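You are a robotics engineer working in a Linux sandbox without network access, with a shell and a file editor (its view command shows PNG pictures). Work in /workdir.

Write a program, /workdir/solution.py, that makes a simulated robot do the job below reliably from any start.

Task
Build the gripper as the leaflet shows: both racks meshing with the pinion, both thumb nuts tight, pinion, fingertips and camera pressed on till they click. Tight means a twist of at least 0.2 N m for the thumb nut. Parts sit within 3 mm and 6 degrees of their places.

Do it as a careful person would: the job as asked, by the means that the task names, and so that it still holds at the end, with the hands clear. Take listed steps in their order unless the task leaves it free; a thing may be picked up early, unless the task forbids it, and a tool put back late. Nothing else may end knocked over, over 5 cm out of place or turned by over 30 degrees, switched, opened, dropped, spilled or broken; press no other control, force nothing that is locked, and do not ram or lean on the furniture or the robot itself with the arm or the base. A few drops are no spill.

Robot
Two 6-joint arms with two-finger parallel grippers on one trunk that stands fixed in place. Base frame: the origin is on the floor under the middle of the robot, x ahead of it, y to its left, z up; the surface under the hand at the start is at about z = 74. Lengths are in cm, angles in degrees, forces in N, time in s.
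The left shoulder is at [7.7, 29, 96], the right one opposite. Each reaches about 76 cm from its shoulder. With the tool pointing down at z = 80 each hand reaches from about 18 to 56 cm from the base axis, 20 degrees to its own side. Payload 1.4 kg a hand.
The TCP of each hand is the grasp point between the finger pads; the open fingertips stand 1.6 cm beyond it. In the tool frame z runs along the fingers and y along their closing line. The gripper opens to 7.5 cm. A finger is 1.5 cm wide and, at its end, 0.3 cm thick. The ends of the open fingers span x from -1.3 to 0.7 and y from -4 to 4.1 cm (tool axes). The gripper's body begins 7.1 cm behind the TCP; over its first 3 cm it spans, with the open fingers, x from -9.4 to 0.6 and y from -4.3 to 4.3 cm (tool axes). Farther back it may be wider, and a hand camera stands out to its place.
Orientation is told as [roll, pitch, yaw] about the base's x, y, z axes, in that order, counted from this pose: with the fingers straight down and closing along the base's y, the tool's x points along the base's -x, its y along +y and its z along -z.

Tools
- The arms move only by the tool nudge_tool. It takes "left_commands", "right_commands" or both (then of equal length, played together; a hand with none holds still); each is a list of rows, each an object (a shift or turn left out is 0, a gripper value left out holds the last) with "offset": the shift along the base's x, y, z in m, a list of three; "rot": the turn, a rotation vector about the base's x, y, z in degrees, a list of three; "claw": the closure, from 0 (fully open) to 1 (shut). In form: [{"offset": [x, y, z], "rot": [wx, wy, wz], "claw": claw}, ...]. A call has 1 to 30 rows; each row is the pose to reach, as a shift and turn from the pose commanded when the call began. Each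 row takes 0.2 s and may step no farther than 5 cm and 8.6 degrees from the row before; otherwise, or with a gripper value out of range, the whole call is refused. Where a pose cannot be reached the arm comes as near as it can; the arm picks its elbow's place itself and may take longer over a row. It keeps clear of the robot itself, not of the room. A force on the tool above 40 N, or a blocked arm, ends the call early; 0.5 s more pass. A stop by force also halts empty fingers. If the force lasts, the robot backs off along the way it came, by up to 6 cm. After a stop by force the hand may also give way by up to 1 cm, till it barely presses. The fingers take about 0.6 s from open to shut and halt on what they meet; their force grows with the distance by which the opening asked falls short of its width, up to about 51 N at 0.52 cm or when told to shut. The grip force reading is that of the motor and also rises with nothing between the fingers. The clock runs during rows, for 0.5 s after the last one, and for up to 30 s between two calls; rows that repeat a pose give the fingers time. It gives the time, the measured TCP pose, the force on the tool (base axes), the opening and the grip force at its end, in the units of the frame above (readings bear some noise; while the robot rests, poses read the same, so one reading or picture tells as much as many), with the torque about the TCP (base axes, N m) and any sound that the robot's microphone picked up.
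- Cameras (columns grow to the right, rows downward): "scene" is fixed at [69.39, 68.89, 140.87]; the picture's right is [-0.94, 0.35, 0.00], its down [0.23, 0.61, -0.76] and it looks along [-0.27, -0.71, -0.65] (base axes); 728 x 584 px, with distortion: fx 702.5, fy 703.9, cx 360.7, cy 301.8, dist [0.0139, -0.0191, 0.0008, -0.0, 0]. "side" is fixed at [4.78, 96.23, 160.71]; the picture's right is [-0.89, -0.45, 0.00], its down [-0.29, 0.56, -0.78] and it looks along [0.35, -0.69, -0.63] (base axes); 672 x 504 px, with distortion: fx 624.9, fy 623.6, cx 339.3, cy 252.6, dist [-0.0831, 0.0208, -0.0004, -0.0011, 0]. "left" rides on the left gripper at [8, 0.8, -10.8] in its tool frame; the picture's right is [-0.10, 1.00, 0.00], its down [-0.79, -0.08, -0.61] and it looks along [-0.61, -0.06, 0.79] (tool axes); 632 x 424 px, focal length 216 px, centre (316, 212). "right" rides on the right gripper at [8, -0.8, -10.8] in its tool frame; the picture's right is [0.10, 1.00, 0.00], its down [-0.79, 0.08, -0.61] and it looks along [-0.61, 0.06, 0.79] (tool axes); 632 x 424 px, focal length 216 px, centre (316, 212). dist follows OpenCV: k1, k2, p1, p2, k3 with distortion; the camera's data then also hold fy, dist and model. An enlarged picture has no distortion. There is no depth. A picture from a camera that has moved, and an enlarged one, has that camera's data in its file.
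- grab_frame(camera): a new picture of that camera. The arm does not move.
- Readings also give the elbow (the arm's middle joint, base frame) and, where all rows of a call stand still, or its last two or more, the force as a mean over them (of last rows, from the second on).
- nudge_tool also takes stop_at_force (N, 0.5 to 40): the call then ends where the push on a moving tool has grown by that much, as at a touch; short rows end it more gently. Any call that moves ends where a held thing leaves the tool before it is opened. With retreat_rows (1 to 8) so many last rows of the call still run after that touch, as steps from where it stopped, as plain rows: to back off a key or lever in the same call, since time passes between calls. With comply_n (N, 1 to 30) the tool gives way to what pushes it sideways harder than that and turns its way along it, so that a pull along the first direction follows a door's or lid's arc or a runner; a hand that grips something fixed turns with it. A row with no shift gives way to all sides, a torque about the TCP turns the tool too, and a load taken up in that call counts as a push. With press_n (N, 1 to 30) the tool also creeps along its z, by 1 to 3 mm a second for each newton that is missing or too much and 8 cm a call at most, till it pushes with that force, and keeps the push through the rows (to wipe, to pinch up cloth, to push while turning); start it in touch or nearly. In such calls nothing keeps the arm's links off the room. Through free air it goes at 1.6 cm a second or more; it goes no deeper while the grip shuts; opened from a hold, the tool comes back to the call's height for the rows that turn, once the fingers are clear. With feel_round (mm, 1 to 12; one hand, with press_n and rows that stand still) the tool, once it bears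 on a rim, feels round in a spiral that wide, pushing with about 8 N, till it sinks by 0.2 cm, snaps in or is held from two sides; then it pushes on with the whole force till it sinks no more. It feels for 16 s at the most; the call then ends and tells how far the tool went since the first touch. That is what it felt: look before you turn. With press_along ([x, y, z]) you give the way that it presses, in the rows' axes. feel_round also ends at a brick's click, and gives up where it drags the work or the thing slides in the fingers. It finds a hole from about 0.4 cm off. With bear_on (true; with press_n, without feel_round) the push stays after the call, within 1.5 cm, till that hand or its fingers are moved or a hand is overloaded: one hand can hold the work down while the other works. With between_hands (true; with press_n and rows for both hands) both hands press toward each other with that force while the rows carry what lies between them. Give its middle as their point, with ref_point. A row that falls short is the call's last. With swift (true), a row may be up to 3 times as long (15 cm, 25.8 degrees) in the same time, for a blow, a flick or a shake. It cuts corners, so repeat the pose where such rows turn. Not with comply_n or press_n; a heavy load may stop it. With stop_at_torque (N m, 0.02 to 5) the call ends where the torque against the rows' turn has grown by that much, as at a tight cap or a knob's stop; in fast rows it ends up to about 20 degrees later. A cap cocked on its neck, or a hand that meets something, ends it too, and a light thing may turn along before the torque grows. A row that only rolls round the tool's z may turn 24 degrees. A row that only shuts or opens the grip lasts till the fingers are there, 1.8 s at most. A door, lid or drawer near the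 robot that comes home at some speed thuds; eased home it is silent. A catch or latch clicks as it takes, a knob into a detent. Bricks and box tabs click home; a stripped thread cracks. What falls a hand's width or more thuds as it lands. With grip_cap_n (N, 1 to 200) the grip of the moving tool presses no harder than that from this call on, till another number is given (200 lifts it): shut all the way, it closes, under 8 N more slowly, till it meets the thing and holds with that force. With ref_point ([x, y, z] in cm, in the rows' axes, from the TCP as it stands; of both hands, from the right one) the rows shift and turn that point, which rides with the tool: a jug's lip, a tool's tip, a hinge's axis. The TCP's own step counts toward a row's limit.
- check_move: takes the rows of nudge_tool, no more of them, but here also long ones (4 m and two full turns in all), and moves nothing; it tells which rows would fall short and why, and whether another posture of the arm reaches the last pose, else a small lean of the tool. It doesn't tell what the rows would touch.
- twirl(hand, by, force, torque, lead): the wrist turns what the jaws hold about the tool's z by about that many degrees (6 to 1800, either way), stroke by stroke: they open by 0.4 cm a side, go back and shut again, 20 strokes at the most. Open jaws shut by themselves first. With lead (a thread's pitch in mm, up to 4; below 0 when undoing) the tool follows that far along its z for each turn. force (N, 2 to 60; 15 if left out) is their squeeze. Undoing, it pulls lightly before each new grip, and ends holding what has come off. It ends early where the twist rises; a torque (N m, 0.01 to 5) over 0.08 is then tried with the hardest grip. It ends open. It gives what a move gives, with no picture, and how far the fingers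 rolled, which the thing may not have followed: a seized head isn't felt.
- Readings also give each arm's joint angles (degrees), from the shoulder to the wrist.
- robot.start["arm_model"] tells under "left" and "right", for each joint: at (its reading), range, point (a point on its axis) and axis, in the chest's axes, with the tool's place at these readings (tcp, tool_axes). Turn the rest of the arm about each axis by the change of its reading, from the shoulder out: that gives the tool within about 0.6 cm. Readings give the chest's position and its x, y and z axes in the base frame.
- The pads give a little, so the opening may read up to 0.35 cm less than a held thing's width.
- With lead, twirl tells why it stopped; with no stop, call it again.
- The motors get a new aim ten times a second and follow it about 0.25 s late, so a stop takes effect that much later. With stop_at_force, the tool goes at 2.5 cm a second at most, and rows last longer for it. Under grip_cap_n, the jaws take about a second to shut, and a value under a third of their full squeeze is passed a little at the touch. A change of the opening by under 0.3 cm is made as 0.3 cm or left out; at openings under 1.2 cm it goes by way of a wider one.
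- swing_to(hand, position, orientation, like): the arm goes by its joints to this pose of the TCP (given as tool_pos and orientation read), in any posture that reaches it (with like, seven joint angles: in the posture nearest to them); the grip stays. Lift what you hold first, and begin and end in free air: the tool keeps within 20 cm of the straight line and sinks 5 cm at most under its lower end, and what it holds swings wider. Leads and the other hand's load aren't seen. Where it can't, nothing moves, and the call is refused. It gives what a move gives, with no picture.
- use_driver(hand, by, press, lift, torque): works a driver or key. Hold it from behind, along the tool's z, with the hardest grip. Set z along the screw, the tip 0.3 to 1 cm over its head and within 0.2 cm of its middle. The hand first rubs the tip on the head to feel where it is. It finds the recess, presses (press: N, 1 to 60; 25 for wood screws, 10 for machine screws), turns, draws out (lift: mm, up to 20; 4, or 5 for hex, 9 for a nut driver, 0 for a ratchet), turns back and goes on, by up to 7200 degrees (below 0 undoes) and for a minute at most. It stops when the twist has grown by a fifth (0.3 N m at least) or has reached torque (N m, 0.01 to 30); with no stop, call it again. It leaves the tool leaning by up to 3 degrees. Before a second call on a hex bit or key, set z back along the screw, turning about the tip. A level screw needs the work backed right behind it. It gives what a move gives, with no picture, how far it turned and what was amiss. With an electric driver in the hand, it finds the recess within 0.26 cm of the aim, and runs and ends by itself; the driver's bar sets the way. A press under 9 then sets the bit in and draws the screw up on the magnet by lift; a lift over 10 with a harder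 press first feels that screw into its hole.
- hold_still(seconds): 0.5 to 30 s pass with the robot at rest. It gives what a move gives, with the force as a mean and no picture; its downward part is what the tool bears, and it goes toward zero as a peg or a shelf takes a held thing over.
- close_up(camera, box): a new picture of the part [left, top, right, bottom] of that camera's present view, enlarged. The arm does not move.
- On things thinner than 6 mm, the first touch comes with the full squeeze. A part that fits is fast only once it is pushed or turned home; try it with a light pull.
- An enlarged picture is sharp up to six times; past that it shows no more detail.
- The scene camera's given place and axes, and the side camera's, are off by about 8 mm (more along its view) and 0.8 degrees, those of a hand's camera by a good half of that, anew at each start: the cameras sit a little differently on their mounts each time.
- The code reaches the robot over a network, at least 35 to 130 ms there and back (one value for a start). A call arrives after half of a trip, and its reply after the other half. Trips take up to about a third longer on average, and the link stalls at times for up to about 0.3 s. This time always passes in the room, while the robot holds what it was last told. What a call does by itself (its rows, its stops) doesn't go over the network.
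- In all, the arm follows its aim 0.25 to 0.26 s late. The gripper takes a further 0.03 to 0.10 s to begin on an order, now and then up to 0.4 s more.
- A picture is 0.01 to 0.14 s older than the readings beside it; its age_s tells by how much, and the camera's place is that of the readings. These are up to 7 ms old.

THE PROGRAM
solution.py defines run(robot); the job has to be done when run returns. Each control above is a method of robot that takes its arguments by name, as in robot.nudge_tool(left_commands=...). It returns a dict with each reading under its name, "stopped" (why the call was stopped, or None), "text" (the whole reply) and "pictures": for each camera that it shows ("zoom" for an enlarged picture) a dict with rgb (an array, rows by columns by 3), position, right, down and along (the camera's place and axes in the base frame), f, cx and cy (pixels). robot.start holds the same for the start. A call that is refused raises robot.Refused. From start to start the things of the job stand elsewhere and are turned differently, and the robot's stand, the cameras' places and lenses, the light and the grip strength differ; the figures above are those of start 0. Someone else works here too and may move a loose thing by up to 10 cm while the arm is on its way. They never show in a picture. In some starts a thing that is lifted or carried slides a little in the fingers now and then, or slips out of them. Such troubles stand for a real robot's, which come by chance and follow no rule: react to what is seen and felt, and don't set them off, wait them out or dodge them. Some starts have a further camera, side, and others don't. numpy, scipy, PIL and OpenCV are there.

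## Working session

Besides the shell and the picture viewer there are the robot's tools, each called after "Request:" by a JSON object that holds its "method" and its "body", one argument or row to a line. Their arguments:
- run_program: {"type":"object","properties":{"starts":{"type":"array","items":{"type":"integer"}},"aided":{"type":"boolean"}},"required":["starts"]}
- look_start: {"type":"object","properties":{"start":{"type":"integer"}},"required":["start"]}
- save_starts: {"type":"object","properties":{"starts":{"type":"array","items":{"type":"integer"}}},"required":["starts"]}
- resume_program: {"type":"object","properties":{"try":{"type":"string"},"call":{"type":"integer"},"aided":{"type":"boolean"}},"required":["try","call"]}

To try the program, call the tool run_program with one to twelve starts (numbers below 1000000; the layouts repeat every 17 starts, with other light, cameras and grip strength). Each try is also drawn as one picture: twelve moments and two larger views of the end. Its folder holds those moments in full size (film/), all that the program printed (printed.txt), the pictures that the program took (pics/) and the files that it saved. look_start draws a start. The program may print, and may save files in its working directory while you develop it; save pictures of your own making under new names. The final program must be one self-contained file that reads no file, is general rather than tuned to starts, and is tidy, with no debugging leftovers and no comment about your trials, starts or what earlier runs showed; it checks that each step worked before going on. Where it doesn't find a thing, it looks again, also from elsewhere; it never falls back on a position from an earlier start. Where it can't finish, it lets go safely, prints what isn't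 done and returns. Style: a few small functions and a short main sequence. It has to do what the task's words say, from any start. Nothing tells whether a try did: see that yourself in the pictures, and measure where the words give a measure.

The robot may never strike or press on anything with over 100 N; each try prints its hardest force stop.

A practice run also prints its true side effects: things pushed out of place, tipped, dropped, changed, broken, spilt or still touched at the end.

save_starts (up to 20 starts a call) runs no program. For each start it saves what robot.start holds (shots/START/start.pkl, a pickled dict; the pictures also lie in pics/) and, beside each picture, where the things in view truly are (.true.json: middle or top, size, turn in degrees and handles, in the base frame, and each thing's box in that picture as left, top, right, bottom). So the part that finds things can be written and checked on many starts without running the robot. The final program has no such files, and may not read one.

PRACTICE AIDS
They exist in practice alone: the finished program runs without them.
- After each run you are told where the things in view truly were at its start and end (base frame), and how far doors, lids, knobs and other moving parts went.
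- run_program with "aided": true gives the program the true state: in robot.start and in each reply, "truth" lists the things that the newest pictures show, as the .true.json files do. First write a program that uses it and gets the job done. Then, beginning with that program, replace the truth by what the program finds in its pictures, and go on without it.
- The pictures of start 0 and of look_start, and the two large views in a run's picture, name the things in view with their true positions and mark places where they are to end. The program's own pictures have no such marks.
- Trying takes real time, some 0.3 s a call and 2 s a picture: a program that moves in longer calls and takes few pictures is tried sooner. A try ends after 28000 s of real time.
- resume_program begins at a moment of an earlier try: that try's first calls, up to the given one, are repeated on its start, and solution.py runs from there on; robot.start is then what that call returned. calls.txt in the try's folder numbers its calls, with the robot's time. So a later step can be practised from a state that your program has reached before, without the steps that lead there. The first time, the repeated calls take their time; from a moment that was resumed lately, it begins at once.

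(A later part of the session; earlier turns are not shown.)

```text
        [(NAMES[t['name']], t['centre'], t.get('tilt'), t.get('foot_top_z')) for t in Proxy.truth if NAMES.get(t['name']) in names and np.linalg.norm(np.array(t['centre'][:2]) - point[:2]) < 5], true(None))
        ^^^^^^^^^^^^^^^^^^^^^^^^^^^^^^^^^^^^^^^^^^^^^^^^^^^^^^^^^^^^^^^^^^^^^^^^^^^^^^^^^^^^^^^^^^^^^^^^^^^^^^^^^^^^^^^^^^^^^^^^^^^^^^^^^^^^^^^^^^^^^^^^^^^^^^^^^^^^^^^^^^^^^^^^^^^^^^^^^^^^^^^^^^^^^^^^^^^^^^
  File "solution.py", line 1959, in log
    print(*(f"[{' '.join(f'{v:.1f}' for v in i * np.repeat([10, 1 / DEG], 3))}]" if np.shape(i) == (6,) else
    ~~~~~^^^^^^^^^^^^^^^^^^^^^^^^^^^^^^^^^^^^^^^^^^^^^^^^^^^^^^^^^^^^^^^^^^^^^^^^^^^^^^^^^^^^^^^^^^^^^^^^^^^
            round(i, 2) if isinstance(i, float) else i for i in items), file=open('log.txt', 'a'))
            ^^^^^^^^^^^^^^^^^^^^^^^^^^^^^^^^^^^^^^^^^^^^^^^^^^^^^^^^^^^^^^^^^^^^^^^^^^^^^^^^^^^^^^
  File "solution.py", line 1959, in <genexpr>
    print(*(f"[{' '.join(f'{v:.1f}' for v in i * np.repeat([10, 1 / DEG], 3))}]" if np.shape(i) == (6,) else
                                                                                    ~~~~~~~~^^^
    result = asarray(a).shape
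             ~~~~~~~^^^
ValueError: setting an array element with a sequence. The requested array has an inhomogeneous shape after 1 dimensions. The detected shape was (3,) + inhomogeneous part.

start 69: the program crashed; ended at 457 s after 260 calls; force stops 0; side effects: none; picture: runs/044_start69/film.png
truly, at the start (base frame, cm): gripper body middle [42.8, 17.0, 77.8], turned -23.0 degrees; servo middle [57.5, 26.6, 76.2], turned -172.0 degrees; ball bearing middle [39.0, 35.4, 75.5], turned -63.0 degrees; cover plate middle [44.3, 2.2, 75.7], turned 10.0 degrees; gear rack middle [52.0, 33.6, 76.4], turned -144.0 degrees; black spacer middle [31.4, 4.0, 75.1], turned -82.0 degrees; gripper finger middle [50.6, -13.6, 77.0], turned -89.0 degrees; gear rack middle [27.7, 25.5, 76.4], turned -65.0 degrees; black spacer middle [53.9, 45.4, 75.1], turned -179.0 degrees; gripper finger middle [56.6, 11.3, 77.0], turned -57.0 degrees; brass pinion middle [49.5, 42.4, 74.9], turned -126.0 degrees; thumb nut middle [51.6, -8.4, 74.6], turned 66.0 degrees; rubber fingertip middle [40.1, -6.1, 74.7], turned -31.0 degrees; thumb nut middle [32.1, 18.8, 74.6], turned 87.0 degrees; rubber fingertip middle [62.5, -4.7, 74.7], turned -56.0 degrees; wrist camera middle [58.5, 35.1, 74.8], turned 56.0 degrees
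truly, at the end (base frame, cm): gripper body middle [41.1, 13.5, 77.8], turned 179.0 degrees; servo middle [40.1, 12.6, 76.7], turned 178.0 degrees; ball bearing middle [37.6, 33.1, 74.3], turned -87.0 degrees; cover plate middle [44.4, 2.3, 75.7], turned 10.0 degrees; gear rack middle [52.0, 33.6, 76.4], turned -144.0 degrees; black spacer middle [31.0, 4.7, 75.1], turned -84.0 degrees; gripper finger middle [50.6, -13.6, 77.0], turned -89.0 degrees; gear rack middle [27.7, 25.5, 76.4], turned -65.0 degrees; black spacer middle [53.9, 45.4, 75.1], turned -179.0 degrees; gripper finger middle [56.6, 11.3, 77.0], turned -57.0 degrees; brass pinion middle [41.1, 12.5, 79.3], turned 89.0 degrees; thumb nut middle [51.6, -8.4, 74.6], turned 66.0 degrees; rubber fingertip middle [40.1, -6.1, 74.7], turned -31.0 degrees; thumb nut middle [32.1, 18.8, 74.6], turned 87.0 degrees; rubber fingertip middle [62.5, -4.7, 74.7], turned -56.0 degrees; wrist camera middle [58.5, 35.1, 74.8], turned 56.0 degrees
run_module_as_main
  File "<frozen runpy>", line 88, in _run_code
  File "solution.py", line 2018, in run
    _run(Proxy(robot))
    ~~~~^^^^^^^^^^^^^^
  File "solution.py", line 1938, in run
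    persist(table, build_in)
    ~~~~~~~^^^^^^^^^^^^^^^^^
  File "solution.py", line 1922, in persist
    search(table, attempt > 2)
    ~~~~~~^^^^^^^^^^^^^^^^^^^^
  File "solution.py", line 1243, in search
    explore(table, pictures, near)
    ~~~~~~~^^^^^^^^^^^^^^^^^^^^^^^
  File "solution.py", line 1195, in explore
    thing = identify(table, here, min(size, 9), missing(table) if fallen else list(SHAPES), fallen)
  File "solution.py", line 2051, in identify
    log('FOUND', thing and (thing.name, thing.middle.round(1).tolist(), thing.T[2, :3].round(2).tolist()), 'TRUTH',
    ~~~^^^^^^^^^^^^^^^^^^^^^^^^^^^^^^^^^^^^^^^^^^^^^^^^^^^^^^^^^^^^^^^^^^^^^^^^^^^^^^^^^^^^^^^^^^^^^^^^^^^^^^^^^^^^
        [(NAMES[t['name']], t['centre'], t.get('tilt'), t.get('foot_top_z')) for t in Proxy.truth if NAMES.get(t['name']) in names and np.linalg.norm(np.array(t['centre'][:2]) - point[:2]) < 5], true(None))
        ^^^^^^^^^^^^^^^^^^^^^^^^^^^^^^^^^^^^^^^^^^^^^^^^^^^^^^^^^^^^^^^^^^^^^^^^^^^^^^^^^^^^^^^^^^^^^^^^^^^^^^^^^^^^^^^^^^^^^^^^^^^^^^^^^^^^^^^^^^^^^^^^^^^^^^^^^^^^^^^^^^^^^^^^^^^^^^^^^^^^^^^^^^^^^^^^^^^^^^
  File "solution.py", line 1959, in log
    print(*(f"[{' '.join(f'{v:.1f}' for v in i * np.repeat([10, 1 / DEG], 3))}]" if np.shape(i) == (6,) else
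    ~~~~~^^^^^^^^^^^^^^^^^^^^^^^^^^^^^^^^^^^^^^^^^^^^^^^^^^^^^^^^^^^^^^^^^^^^^^^^^^^^^^^^^^^^^^^^^^^^^^^^^^^
            round(i, 2) if isinstance(i, float) else i for i in items), file=open('log.txt', 'a'))
            ^^^^^^^^^^^^^^^^^^^^^^^^^^^^^^^^^^^^^^^^^^^^^^^^^^^^^^^^^^^^^^^^^^^^^^^^^^^^^^^^^^^^^^
  File "solution.py", line 1959, in <genexpr>
    print(*(f"[{' '.join(f'{v:.1f}' for v in i * np.repeat([10, 1 / DEG], 3))}]" if np.shape(i) == (6,) else
                                                                                    ~~~~~~~~^^^
    result = asarray(a).shape
             ~~~~~~~^^^
ValueError: setting an array element with a sequence. The requested array has an inhomogeneous shape after 1 dimensions. The detected shape was (3,) + inhomogeneous part.

start 70: the program crashed; ended at 404 s after 163 calls; force stops 0; side effects: none; picture: runs/044_start70/film.png
truly, at the start (base frame, cm): gripper body middle [42.4, 6.4, 77.8], turned 95.0 degrees; servo middle [19.2, 18.3, 76.2], turned -134.0 degrees; ball bearing middle [31.4, 20.1, 75.5], turned -87.0 degrees; cover plate middle [37.6, -13.4, 75.7], turned 21.0 degrees; gear rack middle [37.7, 26.6, 76.4], turned -72.0 degrees; black spacer middle [22.4, -8.3, 75.1], turned -41.0 degrees; gripper finger middle [28.2, 4.6, 77.0], turned -169.0 degrees; gear rack middle [27.2, 15.8, 76.4], turned -179.0 degrees; black spacer middle [44.2, 32.2, 75.1], turned -70.0 degrees; gripper finger middle [35.1, -30.2, 77.0], turned 83.0 degrees; brass pinion middle [37.1, 16.9, 74.9], turned 140.0 degrees; thumb nut middle [22.5, 8.3, 74.6], turned 122.0 degrees; rubber fingertip middle [51.4, -12.7, 74.7], turned -119.0 degrees; thumb nut middle [28.3, -1.3, 74.6], turned -4.0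 degrees; rubber fingertip middle [17.6, -4.4, 74.7], turned -50.0 degrees; wrist camera middle [50.6, -4.8, 74.8], turned -73.0 degrees
truly, at the end (base frame, cm): gripper body middle [38.7, 6.0, 77.8], turned -121.0 degrees; servo middle [25.5, 4.4, 75.0], turned 100.0 degrees; ball bearing middle [31.4, 20.1, 75.5], turned -87.0 degrees; cover plate middle [37.6, -13.4, 75.7], turned 21.0 degrees; gear rack middle [37.7, 26.6, 76.4], turned -72.0 degrees; black spacer middle [22.4, -8.3, 75.1], turned -41.0 degrees; gripper finger middle [31.9, 5.0, 74.8], turned 10.0 degrees; gear rack middle [27.3, 18.4, 74.7], turned 178.0 degrees; black spacer middle [44.2, 32.2, 75.1], turned -70.0 degrees; gripper finger middle [35.1, -30.2, 77.0], turned 83.0 degrees; brass pinion middle [37.1, 16.9, 74.9], turned 140.0 degrees; thumb nut middle [22.5, 8.3, 74.6], turned 122.0 degrees; rubber fingertip middle [51.4, -12.7, 74.7], turned -119.0 degrees; thumb nut middle [28.3, -1.3, 74.6], turned -4.0 degrees; rubber fingertip middle [17.6, -4.4, 74.7], turned -50.0 degrees; wrist camera middle [50.6, -4.8, 74.8], turned -73.0 degrees
run_module_as_main
  File "<frozen runpy>", line 88, in _run_code
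  File "solution.py", line 2018, in run
    _run(Proxy(robot))
    ~~~~^^^^^^^^^^^^^^
  File "solution.py", line 1938, in run
    persist(table, build_in)
    ~~~~~~~^^^^^^^^^^^^^^^^^
  File "solution.py", line 1922, in persist
    search(table, attempt > 2)
    ~~~~~~^^^^^^^^^^^^^^^^^^^^
  File "solution.py", line 1243, in search
    explore(table, pictures, near)
    ~~~~~~~^^^^^^^^^^^^^^^^^^^^^^^
  File "solution.py", line 1195, in explore
    thing = identify(table, here, min(size, 9), missing(table) if fallen else list(SHAPES), fallen)
  File "solution.py", line 2051, in identify
    log('FOUND', thing and (thing.name, thing.middle.round(1).tolist(), thing.T[2, :3].round(2).tolist()), 'TRUTH',
    ~~~^^^^^^^^^^^^^^^^^^^^^^^^^^^^^^^^^^^^^^^^^^^^^^^^^^^^^^^^^^^^^^^^^^^^^^^^^^^^^^^^^^^^^^^^^^^^^^^^^^^^^^^^^^^^
        [(NAMES[t['name']], t['centre'], t.get('tilt'), t.get('foot_top_z')) for t in Proxy.truth if NAMES.get(t['name']) in names and np.linalg.norm(np.array(t['centre'][:2]) - point[:2]) < 5], true(None))
        ^^^^^^^^^^^^^^^^^^^^^^^^^^^^^^^^^^^^^^^^^^^^^^^^^^^^^^^^^^^^^^^^^^^^^^^^^^^^^^^^^^^^^^^^^^^^^^^^^^^^^^^^^^^^^^^^^^^^^^^^^^^^^^^^^^^^^^^^^^^^^^^^^^^^^^^^^^^^^^^^^^^^^^^^^^^^^^^^^^^^^^^^^^^^^^^^^^^^^^
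  File "solution.py", line 1959, in log
    print(*(f"[{' '.join(f'{v:.1f}' for v in i * np.repeat([10, 1 / DEG], 3))}]" if np.shape(i) == (6,) else
    ~~~~~^^^^^^^^^^^^^^^^^^^^^^^^^^^^^^^^^^^^^^^^^^^^^^^^^^^^^^^^^^^^^^^^^^^^^^^^^^^^^^^^^^^^^^^^^^^^^^^^^^^
            round(i, 2) if isinstance(i, float) else i for i in items), file=open('log.txt', 'a'))
            ^^^^^^^^^^^^^^^^^^^^^^^^^^^^^^^^^^^^^^^^^^^^^^^^^^^^^^^^^^^^^^^^^^^^^^^^^^^^^^^^^^^^^^
  File "solution.py", line 1959, in <genexpr>
    print(*(f"[{' '.join(f'{v:.1f}' for v in i * np.repeat([10, 1 / DEG], 3))}]" if np.shape(i) == (6,) else
                                                                                    ~~~~~~~~^^^
    result = asarray(a).shape
             ~~~~~~~^^^
ValueError: setting an array element with a sequence. The requested array has an inhomogeneous shape after 1 dimensions. The detected shape was (3,) + inhomogeneous part.

start 71: the program crashed; ended at 592 s after 337 calls; force stops 0; side effects: none; picture: runs/044_start71/film.png
truly, at the start (base frame, cm): gripper body middle [29.1, -3.1, 77.8], turned -94.0 degrees; servo middle [23.4, 22.1, 76.2], turned -11.0 degrees; ball bearing middle [37.3, 13.3, 75.5], turned -68.0 degrees; cover plate middle [42.1, -6.7, 75.7], turned 34.0 degrees; gear rack middle [42.4, 21.3, 76.4], turned -175.0 degrees; black spacer middle [56.1, 12.2, 75.1], turned 57.0 degrees; gripper finger middle [56.9, -6.6, 77.0], turned -38.0 degrees; gear rack middle [46.6, 4.9, 76.4], turned -59.0 degrees; black spacer middle [39.8, 7.1, 75.1], turned -128.0 degrees; gripper finger middle [23.3, -21.5, 77.0], turned -14.0 degrees; brass pinion middle [21.3, 4.4, 74.9], turned -50.0 degrees; thumb nut middle [35.4, -23.9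, 74.6], turned -3.0 degrees; rubber fingertip middle [55.6, -21.0, 74.7], turned -36.0 degrees; thumb nut middle [22.5, 14.2, 74.6], turned -106.0 degrees; rubber fingertip middle [35.6, -16.3, 74.7], turned -98.0 degrees; wrist camera middle [35.2, 18.9, 74.8], turned 2.0 degrees
truly, at the end (base frame, cm): gripper body middle [36.6, 28.7, 77.8], turned -180.0 degrees; servo middle [35.5, 27.8, 76.7], turned -180.0 degrees; ball bearing middle [36.5, 27.8, 79.7], turned -175.0 degrees; cover plate middle [42.1, -6.7, 75.7], turned 34.0 degrees; gear rack middle [36.1, 16.6, 74.8], turned 40.0 degrees; black spacer middle [56.1, 12.2, 75.1], turned 57.0 degrees; gripper finger middle [56.9, -6.6, 77.0], turned -38.0 degrees; gear rack middle [46.6, 4.9, 76.4], turned -59.0 degrees; black spacer middle [39.8, 7.1, 75.1], turned -128.0 degrees; gripper finger middle [23.3, -21.5, 77.0], turned -14.0 degrees; brass pinion middle [36.5, 27.8, 79.3], turned -67.0 degrees; thumb nut middle [35.4, -23.9, 74.6], turned -3.0 degrees; rubber fingertip middle [55.6, -21.0, 74.7], turned -36.0 degrees; thumb nut middle [22.5, 14.2, 74.6], turned -106.0 degrees; rubber fingertip middle [35.6, -16.3, 74.7], turned -98.0 degrees; wrist camera middle [34.9, 19.0, 74.8], turned 2.0 degrees
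run_module_as_main
  File "<frozen runpy>", line 88, in _run_code
  File "solution.py", line 2018, in run
    _run(Proxy(robot))
    ~~~~^^^^^^^^^^^^^^
  File "solution.py", line 1938, in run
    persist(table, build_in)
    ~~~~~~~^^^^^^^^^^^^^^^^^
  File "solution.py", line 1922, in persist
    search(table, attempt > 2)
    ~~~~~~^^^^^^^^^^^^^^^^^^^^
  File "solution.py", line 1243, in search
    explore(table, pictures, near)
    ~~~~~~~^^^^^^^^^^^^^^^^^^^^^^^
  File "solution.py", line 1195, in explore
    thing = identify(table, here, min(size, 9), missing(table) if fallen else list(SHAPES), fallen)
  File "solution.py", line 2051, in identify
    log('FOUND', thing and (thing.name, thing.middle.round(1).tolist(), thing.T[2, :3].round(2).tolist()), 'TRUTH',
    ~~~^^^^^^^^^^^^^^^^^^^^^^^^^^^^^^^^^^^^^^^^^^^^^^^^^^^^^^^^^^^^^^^^^^^^^^^^^^^^^^^^^^^^^^^^^^^^^^^^^^^^^^^^^^^^
        [(NAMES[t['name']], t['centre'], t.get('tilt'), t.get('foot_top_z')) for t in Proxy.truth if NAMES.get(t['name']) in names and np.linalg.norm(np.array(t['centre'][:2]) - point[:2]) < 5], true(None))
        ^^^^^^^^^^^^^^^^^^^^^^^^^^^^^^^^^^^^^^^^^^^^^^^^^^^^^^^^^^^^^^^^^^^^^^^^^^^^^^^^^^^^^^^^^^^^^^^^^^^^^^^^^^^^^^^^^^^^^^^^^^^^^^^^^^^^^^^^^^^^^^^^^^^^^^^^^^^^^^^^^^^^^^^^^^^^^^^^^^^^^^^^^^^^^^^^^^^^^^
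  File "solution.py", line 1959, in log
    print(*(f"[{' '.join(f'{v:.1f}' for v in i * np.repeat([10, 1 / DEG], 3))}]" if np.shape(i) == (6,) else
    ~~~~~^^^^^^^^^^^^^^^^^^^^^^^^^^^^^^^^^^^^^^^^^^^^^^^^^^^^^^^^^^^^^^^^^^^^^^^^^^^^^^^^^^^^^^^^^^^^^^^^^^^
            round(i, 2) if isinstance(i, float) else i for i in items), file=open('log.txt', 'a'))
            ^^^^^^^^^^^^^^^^^^^^^^^^^^^^^^^^^^^^^^^^^^^^^^^^^^^^^^^^^^^^^^^^^^^^^^^^^^^^^^^^^^^^^^
  File "solution.py", line 1959, in <genexpr>
    print(*(f"[{' '.join(f'{v:.1f}' for v in i * np.repeat([10, 1 / DEG], 3))}]" if np.shape(i) == (6,) else
                                                                                    ~~~~~~~~^^^
    result = asarray(a).shape
             ~~~~~~~^^^
ValueError: setting an array element with a sequence. The requested array has an inhomogeneous shape after 1 dimensions. The detected shape was (3,) + inhomogeneous part.

start 72: the program crashed; ended at 429 s after 248 calls; force stops 0; side effects: none; picture: runs/044_start72/film.png
truly, at the start (base frame, cm): gripper body middle [41.0, 16.3, 77.8], turned 5.0 degrees; servo middle [46.1, 36.2, 76.2], turned -102.0 degrees; ball bearing middle [33.5, 28.0, 75.5], turned -115.0 degrees; cover plate middle [48.5, -5.4, 75.7], turned -29.0 degrees; gear rack middle [58.9, 11.4, 76.4], turned -71.0 degrees; black spacer middle [58.6, 18.8, 75.1], turned 150.0 degrees; gripper finger middle [29.0, 20.8, 77.0], turned -106.0 degrees; gear rack middle [45.3, 28.5, 76.4], turned -71.0 degrees; black spacer middle [49.6, 43.8, 75.1], turned 62.0 degrees; gripper finger middle [42.1, -18.9, 77.0], turned 40.0 degrees; brass pinion middle [64.0, 23.9, 74.9], turned 134.0 degrees; thumb nut middle [38.0, 8.4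, 74.6], turned -108.0 degrees; rubber fingertip middle [52.7, -15.6, 74.7], turned 125.0 degrees; thumb nut middle [61.3, 0.5, 74.6], turned 75.0 degrees; rubber fingertip middle [64.0, -13.7, 74.7], turned -177.0 degrees; wrist camera middle [34.7, -0.6, 74.8], turned 37.0 degrees
truly, at the end (base frame, cm): gripper body middle [41.0, 16.3, 77.8], turned 5.0 degrees; servo middle [41.9, 17.3, 76.7], turned 5.0 degrees; ball bearing middle [33.1, 25.4, 74.3], turned -69.0 degrees; cover plate middle [48.5, -5.4, 75.7], turned -29.0 degrees; gear rack middle [58.9, 11.4, 76.4], turned -71.0 degrees; black spacer middle [58.6, 18.8, 75.1], turned 150.0 degrees; gripper finger middle [29.0, 20.8, 77.0], turned -106.0 degrees; gear rack middle [45.3, 28.5, 76.4], turned -71.0 degrees; black spacer middle [49.6, 43.8, 75.1], turned 62.0 degrees; gripper finger middle [42.1, -18.9, 77.0], turned 40.0 degrees; brass pinion middle [40.9, 17.2, 79.3], turned -153.0 degrees; thumb nut middle [38.0, 8.4, 74.6], turned -108.0 degrees; rubber fingertip middle [52.7, -15.6, 74.7], turned 125.0 degrees; thumb nut middle [61.3, 0.5, 74.6], turned 75.0 degrees; rubber fingertip middle [64.0, -13.7, 74.7], turned -177.0 degrees; wrist camera middle [34.7, -0.6, 74.8], turned 37.0 degrees
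run_module_as_main
  File "<frozen runpy>", line 88, in _run_code
  File "solution.py", line 2018, in run
    _run(Proxy(robot))
    ~~~~^^^^^^^^^^^^^^
  File "solution.py", line 1938, in run
    persist(table, build_in)
    ~~~~~~~^^^^^^^^^^^^^^^^^
  File "solution.py", line 1922, in persist
    search(table, attempt > 2)
    ~~~~~~^^^^^^^^^^^^^^^^^^^^
  File "solution.py", line 1243, in search
    explore(table, pictures, near)
    ~~~~~~~^^^^^^^^^^^^^^^^^^^^^^^
  File "solution.py", line 1195, in explore
    thing = identify(table, here, min(size, 9), missing(table) if fallen else list(SHAPES), fallen)
  File "solution.py", line 2051, in identify
    log('FOUND', thing and (thing.name, thing.middle.round(1).tolist(), thing.T[2, :3].round(2).tolist()), 'TRUTH',
    ~~~^^^^^^^^^^^^^^^^^^^^^^^^^^^^^^^^^^^^^^^^^^^^^^^^^^^^^^^^^^^^^^^^^^^^^^^^^^^^^^^^^^^^^^^^^^^^^^^^^^^^^^^^^^^^
        [(NAMES[t['name']], t['centre'], t.get('tilt'), t.get('foot_top_z')) for t in Proxy.truth if NAMES.get(t['name']) in names and np.linalg.norm(np.array(t['centre'][:2]) - point[:2]) < 5], true(None))
        ^^^^^^^^^^^^^^^^^^^^^^^^^^^^^^^^^^^^^^^^^^^^^^^^^^^^^^^^^^^^^^^^^^^^^^^^^^^^^^^^^^^^^^^^^^^^^^^^^^^^^^^^^^^^^^^^^^^^^^^^^^^^^^^^^^^^^^^^^^^^^^^^^^^^^^^^^^^^^^^^^^^^^^^^^^^^^^^^^^^^^^^^^^^^^^^^^^^^^^
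  File "solution.py", line 1959, in log
    print(*(f"[{' '.join(f'{v:.1f}' for v in i * np.repeat([10, 1 / DEG], 3))}]" if np.shape(i) == (6,) else
    ~~~~~^^^^^^^^^^^^^^^^^^^^^^^^^^^^^^^^^^^^^^^^^^^^^^^^^^^^^^^^^^^^^^^^^^^^^^^^^^^^^^^^^^^^^^^^^^^^^^^^^^^
            round(i, 2) if isinstance(i, float) else i for i in items), file=open('log.txt', 'a'))
            ^^^^^^^^^^^^^^^^^^^^^^^^^^^^^^^^^^^^^^^^^^^^^^^^^^^^^^^^^^^^^^^^^^^^^^^^^^^^^^^^^^^^^^
  File "solution.py", line 1959, in <genexpr>
    print(*(f"[{' '.join(f'{v:.1f}' for v in i * np.repeat([10, 1 / DEG], 3))}]" if np.shape(i) == (6,) else
                                                                                    ~~~~~~~~^^^
    result = asarray(a).shape
             ~~~~~~~^^^
ValueError: setting an array element with a sequence. The requested array has an inhomogeneous shape after 1 dimensions. The detected shape was (3,) + inhomogeneous part.

start 73: the program crashed; ended at 267 s after 122 calls; force stops 0; side effects: none; picture: runs/044_start73/film.png
truly, at the start (base frame, cm): gripper body middle [28.7, 16.3, 77.8], turned -86.0 degrees; servo middle [32.5, 47.7, 76.2], turned -83.0 degrees; ball bearing middle [38.0, 27.2, 75.5], turned -87.0 degrees; cover plate middle [56.8, -0.8, 75.7], turned -5.0 degrees; gear rack middle [46.9, 33.5, 76.4], turned 83.0 degrees; black spacer middle [45.8, 10.6, 75.1], turned 36.0 degrees; gripper finger middle [56.9, 9.7, 77.0], turned 92.0 degrees; gear rack middle [45.5, 19.7, 76.4], turned 113.0 degrees; black spacer middle [53.0, 42.5, 75.1], turned -85.0 degrees; gripper finger middle [56.1, -17.1, 77.0], turned -91.0 degrees; brass pinion middle [38.3, 14.6, 74.9], turned -28.0 degrees; thumb nut middle [46.8, -21.6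, 74.6], turned 170.0 degrees; rubber fingertip middle [48.3, -14.2, 74.7], turned -67.0 degrees; thumb nut middle [38.5, -4.9, 74.6], turned 93.0 degrees; rubber fingertip middle [45.2, -8.1, 74.7], turned -147.0 degrees; wrist camera middle [63.5, 30.7, 74.8], turned -96.0 degrees
truly, at the end (base frame, cm): gripper body middle [30.8, 10.2, 77.8], turned -39.0 degrees; servo middle [32.5, 47.7, 76.2], turned -83.0 degrees; ball bearing middle [38.0, 27.2, 75.5], turned -87.0 degrees; cover plate middle [56.8, -0.8, 75.7], turned -5.0 degrees; gear rack middle [46.9, 33.5, 76.4], turned 83.0 degrees; black spacer middle [45.8, 10.6, 75.1], turned 36.0 degrees; gripper finger middle [56.9, 9.7, 77.0], turned 92.0 degrees; gear rack middle [45.5, 19.7, 76.4], turned 113.0 degrees; black spacer middle [53.0, 42.5, 75.1], turned -85.0 degrees; gripper finger middle [56.1, -17.1, 77.0], turned -91.0 degrees; brass pinion middle [38.3, 14.6, 74.9], turned -28.0 degrees; thumb nut middle [46.8, -21.6, 74.6], turned 170.0 degrees; rubber fingertip middle [48.3, -14.2, 74.7], turned -67.0 degrees; thumb nut middle [38.5, -4.9, 74.6], turned 93.0 degrees; rubber fingertip middle [45.2, -8.1, 74.7], turned -147.0 degrees; wrist camera middle [63.5, 30.7, 74.8], turned -96.0 degrees
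module_as_main
  File "<frozen runpy>", line 88, in _run_code
  File "solution.py", line 2018, in run
    _run(Proxy(robot))
    ~~~~^^^^^^^^^^^^^^
  File "solution.py", line 1935, in run
    persist(table, place_body)
    ~~~~~~~^^^^^^^^^^^^^^^^^^^
  File "solution.py", line 1922, in persist
    search(table, attempt > 2)
    ~~~~~~^^^^^^^^^^^^^^^^^^^^
  File "solution.py", line 1243, in search
    explore(table, pictures, near)
    ~~~~~~~^^^^^^^^^^^^^^^^^^^^^^^
  File "solution.py", line 1195, in explore
    thing = identify(table, here, min(size, 9), missing(table) if fallen else list(SHAPES), fallen)
  File "solution.py", line 2051, in identify
    log('FOUND', thing and (thing.name, thing.middle.round(1).tolist(), thing.T[2, :3].round(2).tolist()), 'TRUTH',
    ~~~^^^^^^^^^^^^^^^^^^^^^^^^^^^^^^^^^^^^^^^^^^^^^^^^^^^^^^^^^^^^^^^^^^^^^^^^^^^^^^^^^^^^^^^^^^^^^^^^^^^^^^^^^^^^
        [(NAMES[t['name']], t['centre'], t.get('tilt'), t.get('foot_top_z')) for t in Proxy.truth if NAMES.get(t['name']) in names and np.linalg.norm(np.array(t['centre'][:2]) - point[:2]) < 5], true(None))
        ^^^^^^^^^^^^^^^^^^^^^^^^^^^^^^^^^^^^^^^^^^^^^^^^^^^^^^^^^^^^^^^^^^^^^^^^^^^^^^^^^^^^^^^^^^^^^^^^^^^^^^^^^^^^^^^^^^^^^^^^^^^^^^^^^^^^^^^^^^^^^^^^^^^^^^^^^^^^^^^^^^^^^^^^^^^^^^^^^^^^^^^^^^^^^^^^^^^^^^
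  File "solution.py", line 1959, in log
    print(*(f"[{' '.join(f'{v:.1f}' for v in i * np.repeat([10, 1 / DEG], 3))}]" if np.shape(i) == (6,) else
    ~~~~~^^^^^^^^^^^^^^^^^^^^^^^^^^^^^^^^^^^^^^^^^^^^^^^^^^^^^^^^^^^^^^^^^^^^^^^^^^^^^^^^^^^^^^^^^^^^^^^^^^^
            round(i, 2) if isinstance(i, float) else i for i in items), file=open('log.txt', 'a'))
            ^^^^^^^^^^^^^^^^^^^^^^^^^^^^^^^^^^^^^^^^^^^^^^^^^^^^^^^^^^^^^^^^^^^^^^^^^^^^^^^^^^^^^^
  File "solution.py", line 1959, in <genexpr>
    print(*(f"[{' '.join(f'{v:.1f}' for v in i * np.repeat([10, 1 / DEG], 3))}]" if np.shape(i) == (6,) else
                                                                                    ~~~~~~~~^^^
    result = asarray(a).shape
             ~~~~~~~^^^
ValueError: setting an array element with a sequence. The requested array has an inhomogeneous shape after 1 dimensions. The detected shape was (3,) + inhomogeneous part.

start 74: the program crashed; ended at 336 s after 148 calls; force stops 0; side effects: none; picture: runs/044_start74/film.png
truly, at the start (base frame, cm): gripper body middle [30.3, 6.5, 77.8], turned -85.0 degrees; servo middle [53.1, 33.3, 76.2], turned 71.0 degrees; ball bearing middle [38.5, 24.9, 75.5], turned -118.0 degrees; cover plate middle [44.7, -6.8, 75.7], turned 13.0 degrees; gear rack middle [47.5, 19.6, 76.4], turned -37.0 degrees; black spacer middle [50.6, 2.4, 75.1], turned 103.0 degrees; gripper finger middle [60.2, -19.5, 77.0], turned 18.0 degrees; gear rack middle [68.9, 34.1, 76.4], turned -20.0 degrees; black spacer middle [36.3, 16.3, 75.1], turned -167.0 degrees; gripper finger middle [60.6, -1.9, 77.0], turned -30.0 degrees; brass pinion middle [59.9, 17.9, 74.9], turned 100.0 degrees; thumb nut middle [37.4, -17.3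, 74.6], turned -134.0 degrees; rubber fingertip middle [27.0, -12.4, 74.7], turned -116.0 degrees; thumb nut middle [64.0, 4.0, 74.6], turned -122.0 degrees; rubber fingertip middle [53.4, 6.5, 74.7], turned 9.0 degrees; wrist camera middle [44.3, 44.6, 74.8], turned 19.0 degrees
truly, at the end (base frame, cm): gripper body middle [38.6, 6.8, 77.8], turned 20.0 degrees; servo middle [67.1, 19.9, 75.0], turned 43.0 degrees; ball bearing middle [38.5, 24.9, 75.5], turned -118.0 degrees; cover plate middle [44.7, -6.8, 75.7], turned 13.0 degrees; gear rack middle [47.5, 19.6, 76.4], turned -37.0 degrees; black spacer middle [50.6, 2.4, 75.1], turned 103.0 degrees; gripper finger middle [60.2, -19.5, 77.0], turned 18.0 degrees; gear rack middle [68.9, 34.1, 76.4], turned -20.0 degrees; black spacer middle [36.3, 16.3, 75.1], turned -167.0 degrees; gripper finger middle [60.6, -1.9, 77.0], turned -30.0 degrees; brass pinion middle [59.9, 17.9, 74.9], turned 100.0 degrees; thumb nut middle [37.4, -17.3, 74.6], turned -134.0 degrees; rubber fingertip middle [27.0, -12.4, 74.7], turned -116.0 degrees; thumb nut middle [64.0, 4.0, 74.6], turned -122.0 degrees; rubber fingertip middle [53.4, 6.5, 74.7], turned 9.0 degrees; wrist camera middle [44.3, 44.6, 74.8], turned 19.0 degrees
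run_module_as_main
  File "<frozen runpy>", line 88, in _run_code
  File "solution.py", line 2018, in run
    _run(Proxy(robot))
    ~~~~^^^^^^^^^^^^^^
  File "solution.py", line 1938, in run
    persist(table, build_in)
    ~~~~~~~^^^^^^^^^^^^^^^^^
  File "solution.py", line 1922, in persist
    search(table, attempt > 2)
    ~~~~~~^^^^^^^^^^^^^^^^^^^^
  File "solution.py", line 1243, in search
    explore(table, pictures, near)
    ~~~~~~~^^^^^^^^^^^^^^^^^^^^^^^
  File "solution.py", line 1195, in explore
    thing = identify(table, here, min(size, 9), missing(table) if fallen else list(SHAPES), fallen)
  File "solution.py", line 2051, in identify
    log('FOUND', thing and (thing.name, thing.middle.round(1).tolist(), thing.T[2, :3].round(2).tolist()), 'TRUTH',
    ~~~^^^^^^^^^^^^^^^^^^^^^^^^^^^^^^^^^^^^^^^^^^^^^^^^^^^^^^^^^^^^^^^^^^^^^^^^^^^^^^^^^^^^^^^^^^^^^^^^^^^^^^^^^^^^
        [(NAMES[t['name']], t['centre'], t.get('tilt'), t.get('foot_top_z')) for t in Proxy.truth if NAMES.get(t['name']) in names and np.linalg.norm(np.array(t['centre'][:2]) - point[:2]) < 5], true(None))
        ^^^^^^^^^^^^^^^^^^^^^^^^^^^^^^^^^^^^^^^^^^^^^^^^^^^^^^^^^^^^^^^^^^^^^^^^^^^^^^^^^^^^^^^^^^^^^^^^^^^^^^^^^^^^^^^^^^^^^^^^^^^^^^^^^^^^^^^^^^^^^^^^^^^^^^^^^^^^^^^^^^^^^^^^^^^^^^^^^^^^^^^^^^^^^^^^^^^^^^
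  File "solution.py", line 1959, in log
    print(*(f"[{' '.join(f'{v:.1f}' for v in i * np.repeat([10, 1 / DEG], 3))}]" if np.shape(i) == (6,) else
    ~~~~~^^^^^^^^^^^^^^^^^^^^^^^^^^^^^^^^^^^^^^^^^^^^^^^^^^^^^^^^^^^^^^^^^^^^^^^^^^^^^^^^^^^^^^^^^^^^^^^^^^^
            round(i, 2) if isinstance(i, float) else i for i in items), file=open('log.txt', 'a'))
            ^^^^^^^^^^^^^^^^^^^^^^^^^^^^^^^^^^^^^^^^^^^^^^^^^^^^^^^^^^^^^^^^^^^^^^^^^^^^^^^^^^^^^^
  File "solution.py", line 1959, in <genexpr>
    print(*(f"[{' '.join(f'{v:.1f}' for v in i * np.repeat([10, 1 / DEG], 3))}]" if np.shape(i) == (6,) else
                                                                                    ~~~~~~~~^^^
    result = asarray(a).shape
             ~~~~~~~^^^
ValueError: setting an array element with a sequence. The requested array has an inhomogeneous shape after 1 dimensions. The detected shape was (3,) + inhomogeneous part.

start 75: the program crashed; ended at 577 s after 342 calls; force stops 0; side effects: none; picture: runs/044_start75/film.png
truly, at the start (base frame, cm): gripper body middle [39.0, 20.5, 77.8], turned 119.0 degrees; servo middle [28.2, 40.9, 76.2], turned 92.0 degrees; ball bearing middle [27.2, 31.7, 75.5], turned -65.0 degrees; cover plate middle [36.2, 6.9, 75.7], turned -2.0 degrees; gear rack middle [46.7, 39.1, 76.4], turned 62.0 degrees; black spacer middle [38.5, 45.3, 75.1], turned -174.0 degrees; gripper finger middle [54.9, 15.6, 77.0], turned -87.0 degrees; gear rack middle [56.4, 37.1, 76.4], turned -87.0 degrees; black spacer middle [49.8, 23.1, 75.1], turned -166.0 degrees; gripper finger middle [57.1, -8.0, 77.0], turned -55.0 degrees; brass pinion middle [40.1, 53.4, 74.9], turned 79.0 degrees; thumb nut middle [23.3, 23.2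, 74.6], turned -121.0 degrees; rubber fingertip middle [39.9, -11.5, 74.7], turned -160.0 degrees; thumb nut middle [21.5, 18.0, 74.6], turned 17.0 degrees; rubber fingertip middle [31.5, -7.1, 74.7], turned -28.0 degrees; wrist camera middle [46.1, 31.9, 74.8], turned 101.0 degrees
truly, at the end (base frame, cm): gripper body middle [37.5, 18.3, 77.8], turned 179.0 degrees; servo middle [36.4, 17.3, 76.7], turned 179.0 degrees; ball bearing middle [37.4, 17.3, 79.7], turned 130.0 degrees; cover plate middle [36.2, 6.9, 75.7], turned -2.0 degrees; gear rack middle [53.5, 42.6, 74.7], turned 91.0 degrees; black spacer middle [38.5, 45.3, 75.1], turned -174.0 degrees; gripper finger middle [54.9, 15.6, 77.0], turned -87.0 degrees; gear rack middle [56.4, 37.1, 76.4], turned -87.0 degrees; black spacer middle [49.8, 23.1, 75.1], turned -166.0 degrees; gripper finger middle [57.1, -8.0, 77.0], turned -55.0 degrees; brass pinion middle [37.4, 17.3, 79.3], turned -45.0 degrees; thumb nut middle [23.3, 23.2, 74.6], turned -121.0 degrees; rubber fingertip middle [39.9, -11.5, 74.7], turned -160.0 degrees; thumb nut middle [21.5, 18.0, 74.6], turned 17.0 degrees; rubber fingertip middle [31.5, -7.1, 74.7], turned -28.0 degrees; wrist camera middle [46.1, 31.9, 74.8], turned 101.0 degrees
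run_module_as_main
  File "<frozen runpy>", line 88, in _run_code
  File "solution.py", line 2018, in run
    _run(Proxy(robot))
    ~~~~^^^^^^^^^^^^^^
  File "solution.py", line 1938, in run
    persist(table, build_in)
    ~~~~~~~^^^^^^^^^^^^^^^^^
  File "solution.py", line 1922, in persist
    search(table, attempt > 2)
    ~~~~~~^^^^^^^^^^^^^^^^^^^^
  File "solution.py", line 1243, in search
    explore(table, pictures, near)
    ~~~~~~~^^^^^^^^^^^^^^^^^^^^^^^
  File "solution.py", line 1195, in explore
    thing = identify(table, here, min(size, 9), missing(table) if fallen else list(SHAPES), fallen)
  File "solution.py", line 2051, in identify
    log('FOUND', thing and (thing.name, thing.middle.round(1).tolist(), thing.T[2, :3].round(2).tolist()), 'TRUTH',
    ~~~^^^^^^^^^^^^^^^^^^^^^^^^^^^^^^^^^^^^^^^^^^^^^^^^^^^^^^^^^^^^^^^^^^^^^^^^^^^^^^^^^^^^^^^^^^^^^^^^^^^^^^^^^^^^
        [(NAMES[t['name']], t['centre'], t.get('tilt'), t.get('foot_top_z')) for t in Proxy.truth if NAMES.get(t['name']) in names and np.linalg.norm(np.array(t['centre'][:2]) - point[:2]) < 5], true(None))
        ^^^^^^^^^^^^^^^^^^^^^^^^^^^^^^^^^^^^^^^^^^^^^^^^^^^^^^^^^^^^^^^^^^^^^^^^^^^^^^^^^^^^^^^^^^^^^^^^^^^^^^^^^^^^^^^^^^^^^^^^^^^^^^^^^^^^^^^^^^^^^^^^^^^^^^^^^^^^^^^^^^^^^^^^^^^^^^^^^^^^^^^^^^^^^^^^^^^^^^
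  File "solution.py", line 1959, in log
    print(*(f"[{' '.join(f'{v:.1f}' for v in i * np.repeat([10, 1 / DEG], 3))}]" if np.shape(i) == (6,) else
    ~~~~~^^^^^^^^^^^^^^^^^^^^^^^^^^^^^^^^^^^^^^^^^^^^^^^^^^^^^^^^^^^^^^^^^^^^^^^^^^^^^^^^^^^^^^^^^^^^^^^^^^^
            round(i, 2) if isinstance(i, float) else i for i in items), file=open('log.txt', 'a'))
            ^^^^^^^^^^^^^^^^^^^^^^^^^^^^^^^^^^^^^^^^^^^^^^^^^^^^^^^^^^^^^^^^^^^^^^^^^^^^^^^^^^^^^^
  File "solution.py", line 1959, in <genexpr>
    print(*(f"[{' '.join(f'{v:.1f}' for v in i * np.repeat([10, 1 / DEG], 3))}]" if np.shape(i) == (6,) else
                                                                                    ~~~~~~~~^^^
    result = asarray(a).shape
             ~~~~~~~^^^
ValueError: setting an array element with a sequence. The requested array has an inhomogeneous shape after 1 dimensions. The detected shape was (3,) + inhomogeneous part.

start 76: the program crashed; ended at 394 s after 165 calls; force stops 0; side effects: none; picture: runs/044_start76/film.png
truly, at the start (base frame, cm): gripper body middle [37.3, 6.3, 77.8], turned 4.0 degrees; servo middle [27.2, 42.0, 76.2], turned -148.0 degrees; ball bearing middle [36.4, 27.1, 75.5], turned -89.0 degrees; cover plate middle [34.9, -5.3, 75.7], turned -28.0 degrees; gear rack middle [44.6, 34.1, 76.4], turned 119.0 degrees; black spacer middle [43.9, 28.3, 75.1], turned 85.0 degrees; gripper finger middle [49.1, 19.6, 77.0], turned 173.0 degrees; gear rack middle [30.6, 17.2, 76.4], turned -115.0 degrees; black spacer middle [59.5, 41.2, 75.1], turned 173.0 degrees; gripper finger middle [31.1, -16.3, 77.0], turned -160.0 degrees; brass pinion middle [44.2, 20.6, 74.9], turned -44.0 degrees; thumb nut middle [49.9, -26.1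, 74.6], turned 84.0 degrees; rubber fingertip middle [34.8, -27.2, 74.7], turned -103.0 degrees; thumb nut middle [53.1, -8.0, 74.6], turned 50.0 degrees; rubber fingertip middle [47.8, -13.4, 74.7], turned 111.0 degrees; wrist camera middle [38.6, 17.4, 74.8], turned 110.0 degrees
truly, at the end (base frame, cm): gripper body middle [37.3, 6.3, 77.8], turned 4.0 degrees; servo middle [52.2, 15.7, 75.6], turned -161.0 degrees; ball bearing middle [36.4, 27.1, 75.5], turned -89.0 degrees; cover plate middle [34.9, -5.3, 75.7], turned -28.0 degrees; gear rack middle [44.6, 34.1, 76.4], turned 119.0 degrees; black spacer middle [43.9, 28.3, 75.1], turned 85.0 degrees; gripper finger middle [50.8, 19.5, 77.0], turned -132.0 degrees; gear rack middle [30.6, 17.2, 76.4], turned -115.0 degrees; black spacer middle [59.5, 41.2, 75.1], turned 173.0 degrees; gripper finger middle [31.1, -16.3, 77.0], turned -160.0 degrees; brass pinion middle [44.2, 20.6, 74.9], turned -44.0 degrees; thumb nut middle [49.9, -26.1, 74.6], turned 84.0 degrees; rubber fingertip middle [34.8, -27.2, 74.7], turned -103.0 degrees; thumb nut middle [53.1, -8.0, 74.6], turned 50.0 degrees; rubber fingertip middle [47.8, -13.4, 74.7], turned 111.0 degrees; wrist camera middle [32.8, 13.1, 74.8], turned -86.0 degrees
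n_module_as_main
  File "<frozen runpy>", line 88, in _run_code
  File "solution.py", line 2018, in run
    _run(Proxy(robot))
    ~~~~^^^^^^^^^^^^^^
  File "solution.py", line 1938, in run
    persist(table, build_in)
    ~~~~~~~^^^^^^^^^^^^^^^^^
  File "solution.py", line 1922, in persist
    search(table, attempt > 2)
    ~~~~~~^^^^^^^^^^^^^^^^^^^^
  File "solution.py", line 1243, in search
    explore(table, pictures, near)
    ~~~~~~~^^^^^^^^^^^^^^^^^^^^^^^
  File "solution.py", line 1195, in explore
    thing = identify(table, here, min(size, 9), missing(table) if fallen else list(SHAPES), fallen)
  File "solution.py", line 2051, in identify
    log('FOUND', thing and (thing.name, thing.middle.round(1).tolist(), thing.T[2, :3].round(2).tolist()), 'TRUTH',
    ~~~^^^^^^^^^^^^^^^^^^^^^^^^^^^^^^^^^^^^^^^^^^^^^^^^^^^^^^^^^^^^^^^^^^^^^^^^^^^^^^^^^^^^^^^^^^^^^^^^^^^^^^^^^^^^
        [(NAMES[t['name']], t['centre'], t.get('tilt'), t.get('foot_top_z')) for t in Proxy.truth if NAMES.get(t['name']) in names and np.linalg.norm(np.array(t['centre'][:2]) - point[:2]) < 5], true(None))
        ^^^^^^^^^^^^^^^^^^^^^^^^^^^^^^^^^^^^^^^^^^^^^^^^^^^^^^^^^^^^^^^^^^^^^^^^^^^^^^^^^^^^^^^^^^^^^^^^^^^^^^^^^^^^^^^^^^^^^^^^^^^^^^^^^^^^^^^^^^^^^^^^^^^^^^^^^^^^^^^^^^^^^^^^^^^^^^^^^^^^^^^^^^^^^^^^^^^^^^
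  File "solution.py", line 1959, in log
    print(*(f"[{' '.join(f'{v:.1f}' for v in i * np.repeat([10, 1 / DEG], 3))}]" if np.shape(i) == (6,) else
    ~~~~~^^^^^^^^^^^^^^^^^^^^^^^^^^^^^^^^^^^^^^^^^^^^^^^^^^^^^^^^^^^^^^^^^^^^^^^^^^^^^^^^^^^^^^^^^^^^^^^^^^^
            round(i, 2) if isinstance(i, float) else i for i in items), file=open('log.txt', 'a'))
            ^^^^^^^^^^^^^^^^^^^^^^^^^^^^^^^^^^^^^^^^^^^^^^^^^^^^^^^^^^^^^^^^^^^^^^^^^^^^^^^^^^^^^^
  File "solution.py", line 1959, in <genexpr>
    print(*(f"[{' '.join(f'{v:.1f}' for v in i * np.repeat([10, 1 / DEG], 3))}]" if np.shape(i) == (6,) else
                                                                                    ~~~~~~~~^^^
    result = asarray(a).shape
             ~~~~~~~^^^
ValueError: setting an array element with a sequence. The requested array has an inhomogeneous shape after 2 dimensions. The detected shape was (1, 4) + inhomogeneous part.

start 77: the program crashed; ended at 358 s after 159 calls; force stops 0; side effects: none; picture: runs/044_start77/film.png
truly, at the start (base frame, cm): gripper body middle [45.5, 14.4, 77.8], turned -66.0 degrees; servo middle [55.7, 9.8, 76.2], turned 82.0 degrees; ball bearing middle [28.3, 25.4, 75.5], turned -97.0 degrees; cover plate middle [50.8, -3.9, 75.7], turned 11.0 degrees; gear rack middle [59.8, 44.0, 76.4], turned -14.0 degrees; black spacer middle [49.9, 40.7, 75.1], turned 94.0 degrees; gripper finger middle [52.8, -12.9, 77.0], turned -50.0 degrees; gear rack middle [34.8, 43.3, 76.4], turned -109.0 degrees; black spacer middle [43.6, 25.1, 75.1], turned 40.0 degrees; gripper finger middle [63.6, 8.4, 77.0], turned 155.0 degrees; brass pinion middle [29.9, 37.5, 74.9], turned 115.0 degrees; thumb nut middle [39.2, -21.8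, 74.6], turned 129.0 degrees; rubber fingertip middle [34.2, 29.1, 74.7], turned -159.0 degrees; thumb nut middle [35.7, 22.8, 74.6], turned -27.0 degrees; rubber fingertip middle [32.9, 1.7, 74.7], turned -91.0 degrees; wrist camera middle [49.4, 36.1, 74.8], turned 179.0 degrees
truly, at the end (base frame, cm): gripper body middle [37.5, 11.4, 77.8], turned 180.0 degrees; servo middle [53.7, 17.0, 76.2], turned 87.0 degrees; ball bearing middle [28.3, 25.4, 75.5], turned -97.0 degrees; cover plate middle [50.8, -3.9, 75.7], turned 11.0 degrees; gear rack middle [59.8, 44.0, 76.4], turned -14.0 degrees; black spacer middle [49.9, 40.7, 75.1], turned 94.0 degrees; gripper finger middle [52.8, -12.9, 77.0], turned -50.0 degrees; gear rack middle [34.8, 43.3, 76.4], turned -109.0 degrees; black spacer middle [43.6, 25.1, 75.1], turned 40.0 degrees; gripper finger middle [63.6, 8.4, 77.0], turned 155.0 degrees; brass pinion middle [29.9, 37.5, 74.9], turned 115.0 degrees; thumb nut middle [39.2, -21.8, 74.6], turned 129.0 degrees; rubber fingertip middle [34.2, 29.1, 74.7], turned -159.0 degrees; thumb nut middle [35.7, 22.8, 74.6], turned -27.0 degrees; rubber fingertip middle [32.9, 1.7, 74.7], turned -91.0 degrees; wrist camera middle [49.4, 36.1, 74.8], turned 179.0 degrees
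run_module_as_main
  File "<frozen runpy>", line 88, in _run_code
  File "solution.py", line 2018, in run
    _run(Proxy(robot))
    ~~~~^^^^^^^^^^^^^^
  File "solution.py", line 1938, in run
    persist(table, build_in)
    ~~~~~~~^^^^^^^^^^^^^^^^^
  File "solution.py", line 1922, in persist
    search(table, attempt > 2)
    ~~~~~~^^^^^^^^^^^^^^^^^^^^
  File "solution.py", line 1243, in search
    explore(table, pictures, near)
    ~~~~~~~^^^^^^^^^^^^^^^^^^^^^^^
  File "solution.py", line 1195, in explore
    thing = identify(table, here, min(size, 9), missing(table) if fallen else list(SHAPES), fallen)
  File "solution.py", line 2051, in identify
    log('FOUND', thing and (thing.name, thing.middle.round(1).tolist(), thing.T[2, :3].round(2).tolist()), 'TRUTH',
    ~~~^^^^^^^^^^^^^^^^^^^^^^^^^^^^^^^^^^^^^^^^^^^^^^^^^^^^^^^^^^^^^^^^^^^^^^^^^^^^^^^^^^^^^^^^^^^^^^^^^^^^^^^^^^^^
        [(NAMES[t['name']], t['centre'], t.get('tilt'), t.get('foot_top_z')) for t in Proxy.truth if NAMES.get(t['name']) in names and np.linalg.norm(np.array(t['centre'][:2]) - point[:2]) < 5], true(None))
        ^^^^^^^^^^^^^^^^^^^^^^^^^^^^^^^^^^^^^^^^^^^^^^^^^^^^^^^^^^^^^^^^^^^^^^^^^^^^^^^^^^^^^^^^^^^^^^^^^^^^^^^^^^^^^^^^^^^^^^^^^^^^^^^^^^^^^^^^^^^^^^^^^^^^^^^^^^^^^^^^^^^^^^^^^^^^^^^^^^^^^^^^^^^^^^^^^^^^^^
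  File "solution.py", line 1959, in log
    print(*(f"[{' '.join(f'{v:.1f}' for v in i * np.repeat([10, 1 / DEG], 3))}]" if np.shape(i) == (6,) else
    ~~~~~^^^^^^^^^^^^^^^^^^^^^^^^^^^^^^^^^^^^^^^^^^^^^^^^^^^^^^^^^^^^^^^^^^^^^^^^^^^^^^^^^^^^^^^^^^^^^^^^^^^
            round(i, 2) if isinstance(i, float) else i for i in items), file=open('log.txt', 'a'))
            ^^^^^^^^^^^^^^^^^^^^^^^^^^^^^^^^^^^^^^^^^^^^^^^^^^^^^^^^^^^^^^^^^^^^^^^^^^^^^^^^^^^^^^
  File "solution.py", line 1959, in <genexpr>
    print(*(f"[{' '.join(f'{v:.1f}' for v in i * np.repeat([10, 1 / DEG], 3))}]" if np.shape(i) == (6,) else
                                                                                    ~~~~~~~~^^^
    result = asarray(a).shape
             ~~~~~~~^^^
ValueError: setting an array element with a sequence. The requested array has an inhomogeneous shape after 1 dimensions. The detected shape was (3,) + inhomogeneous part.
```

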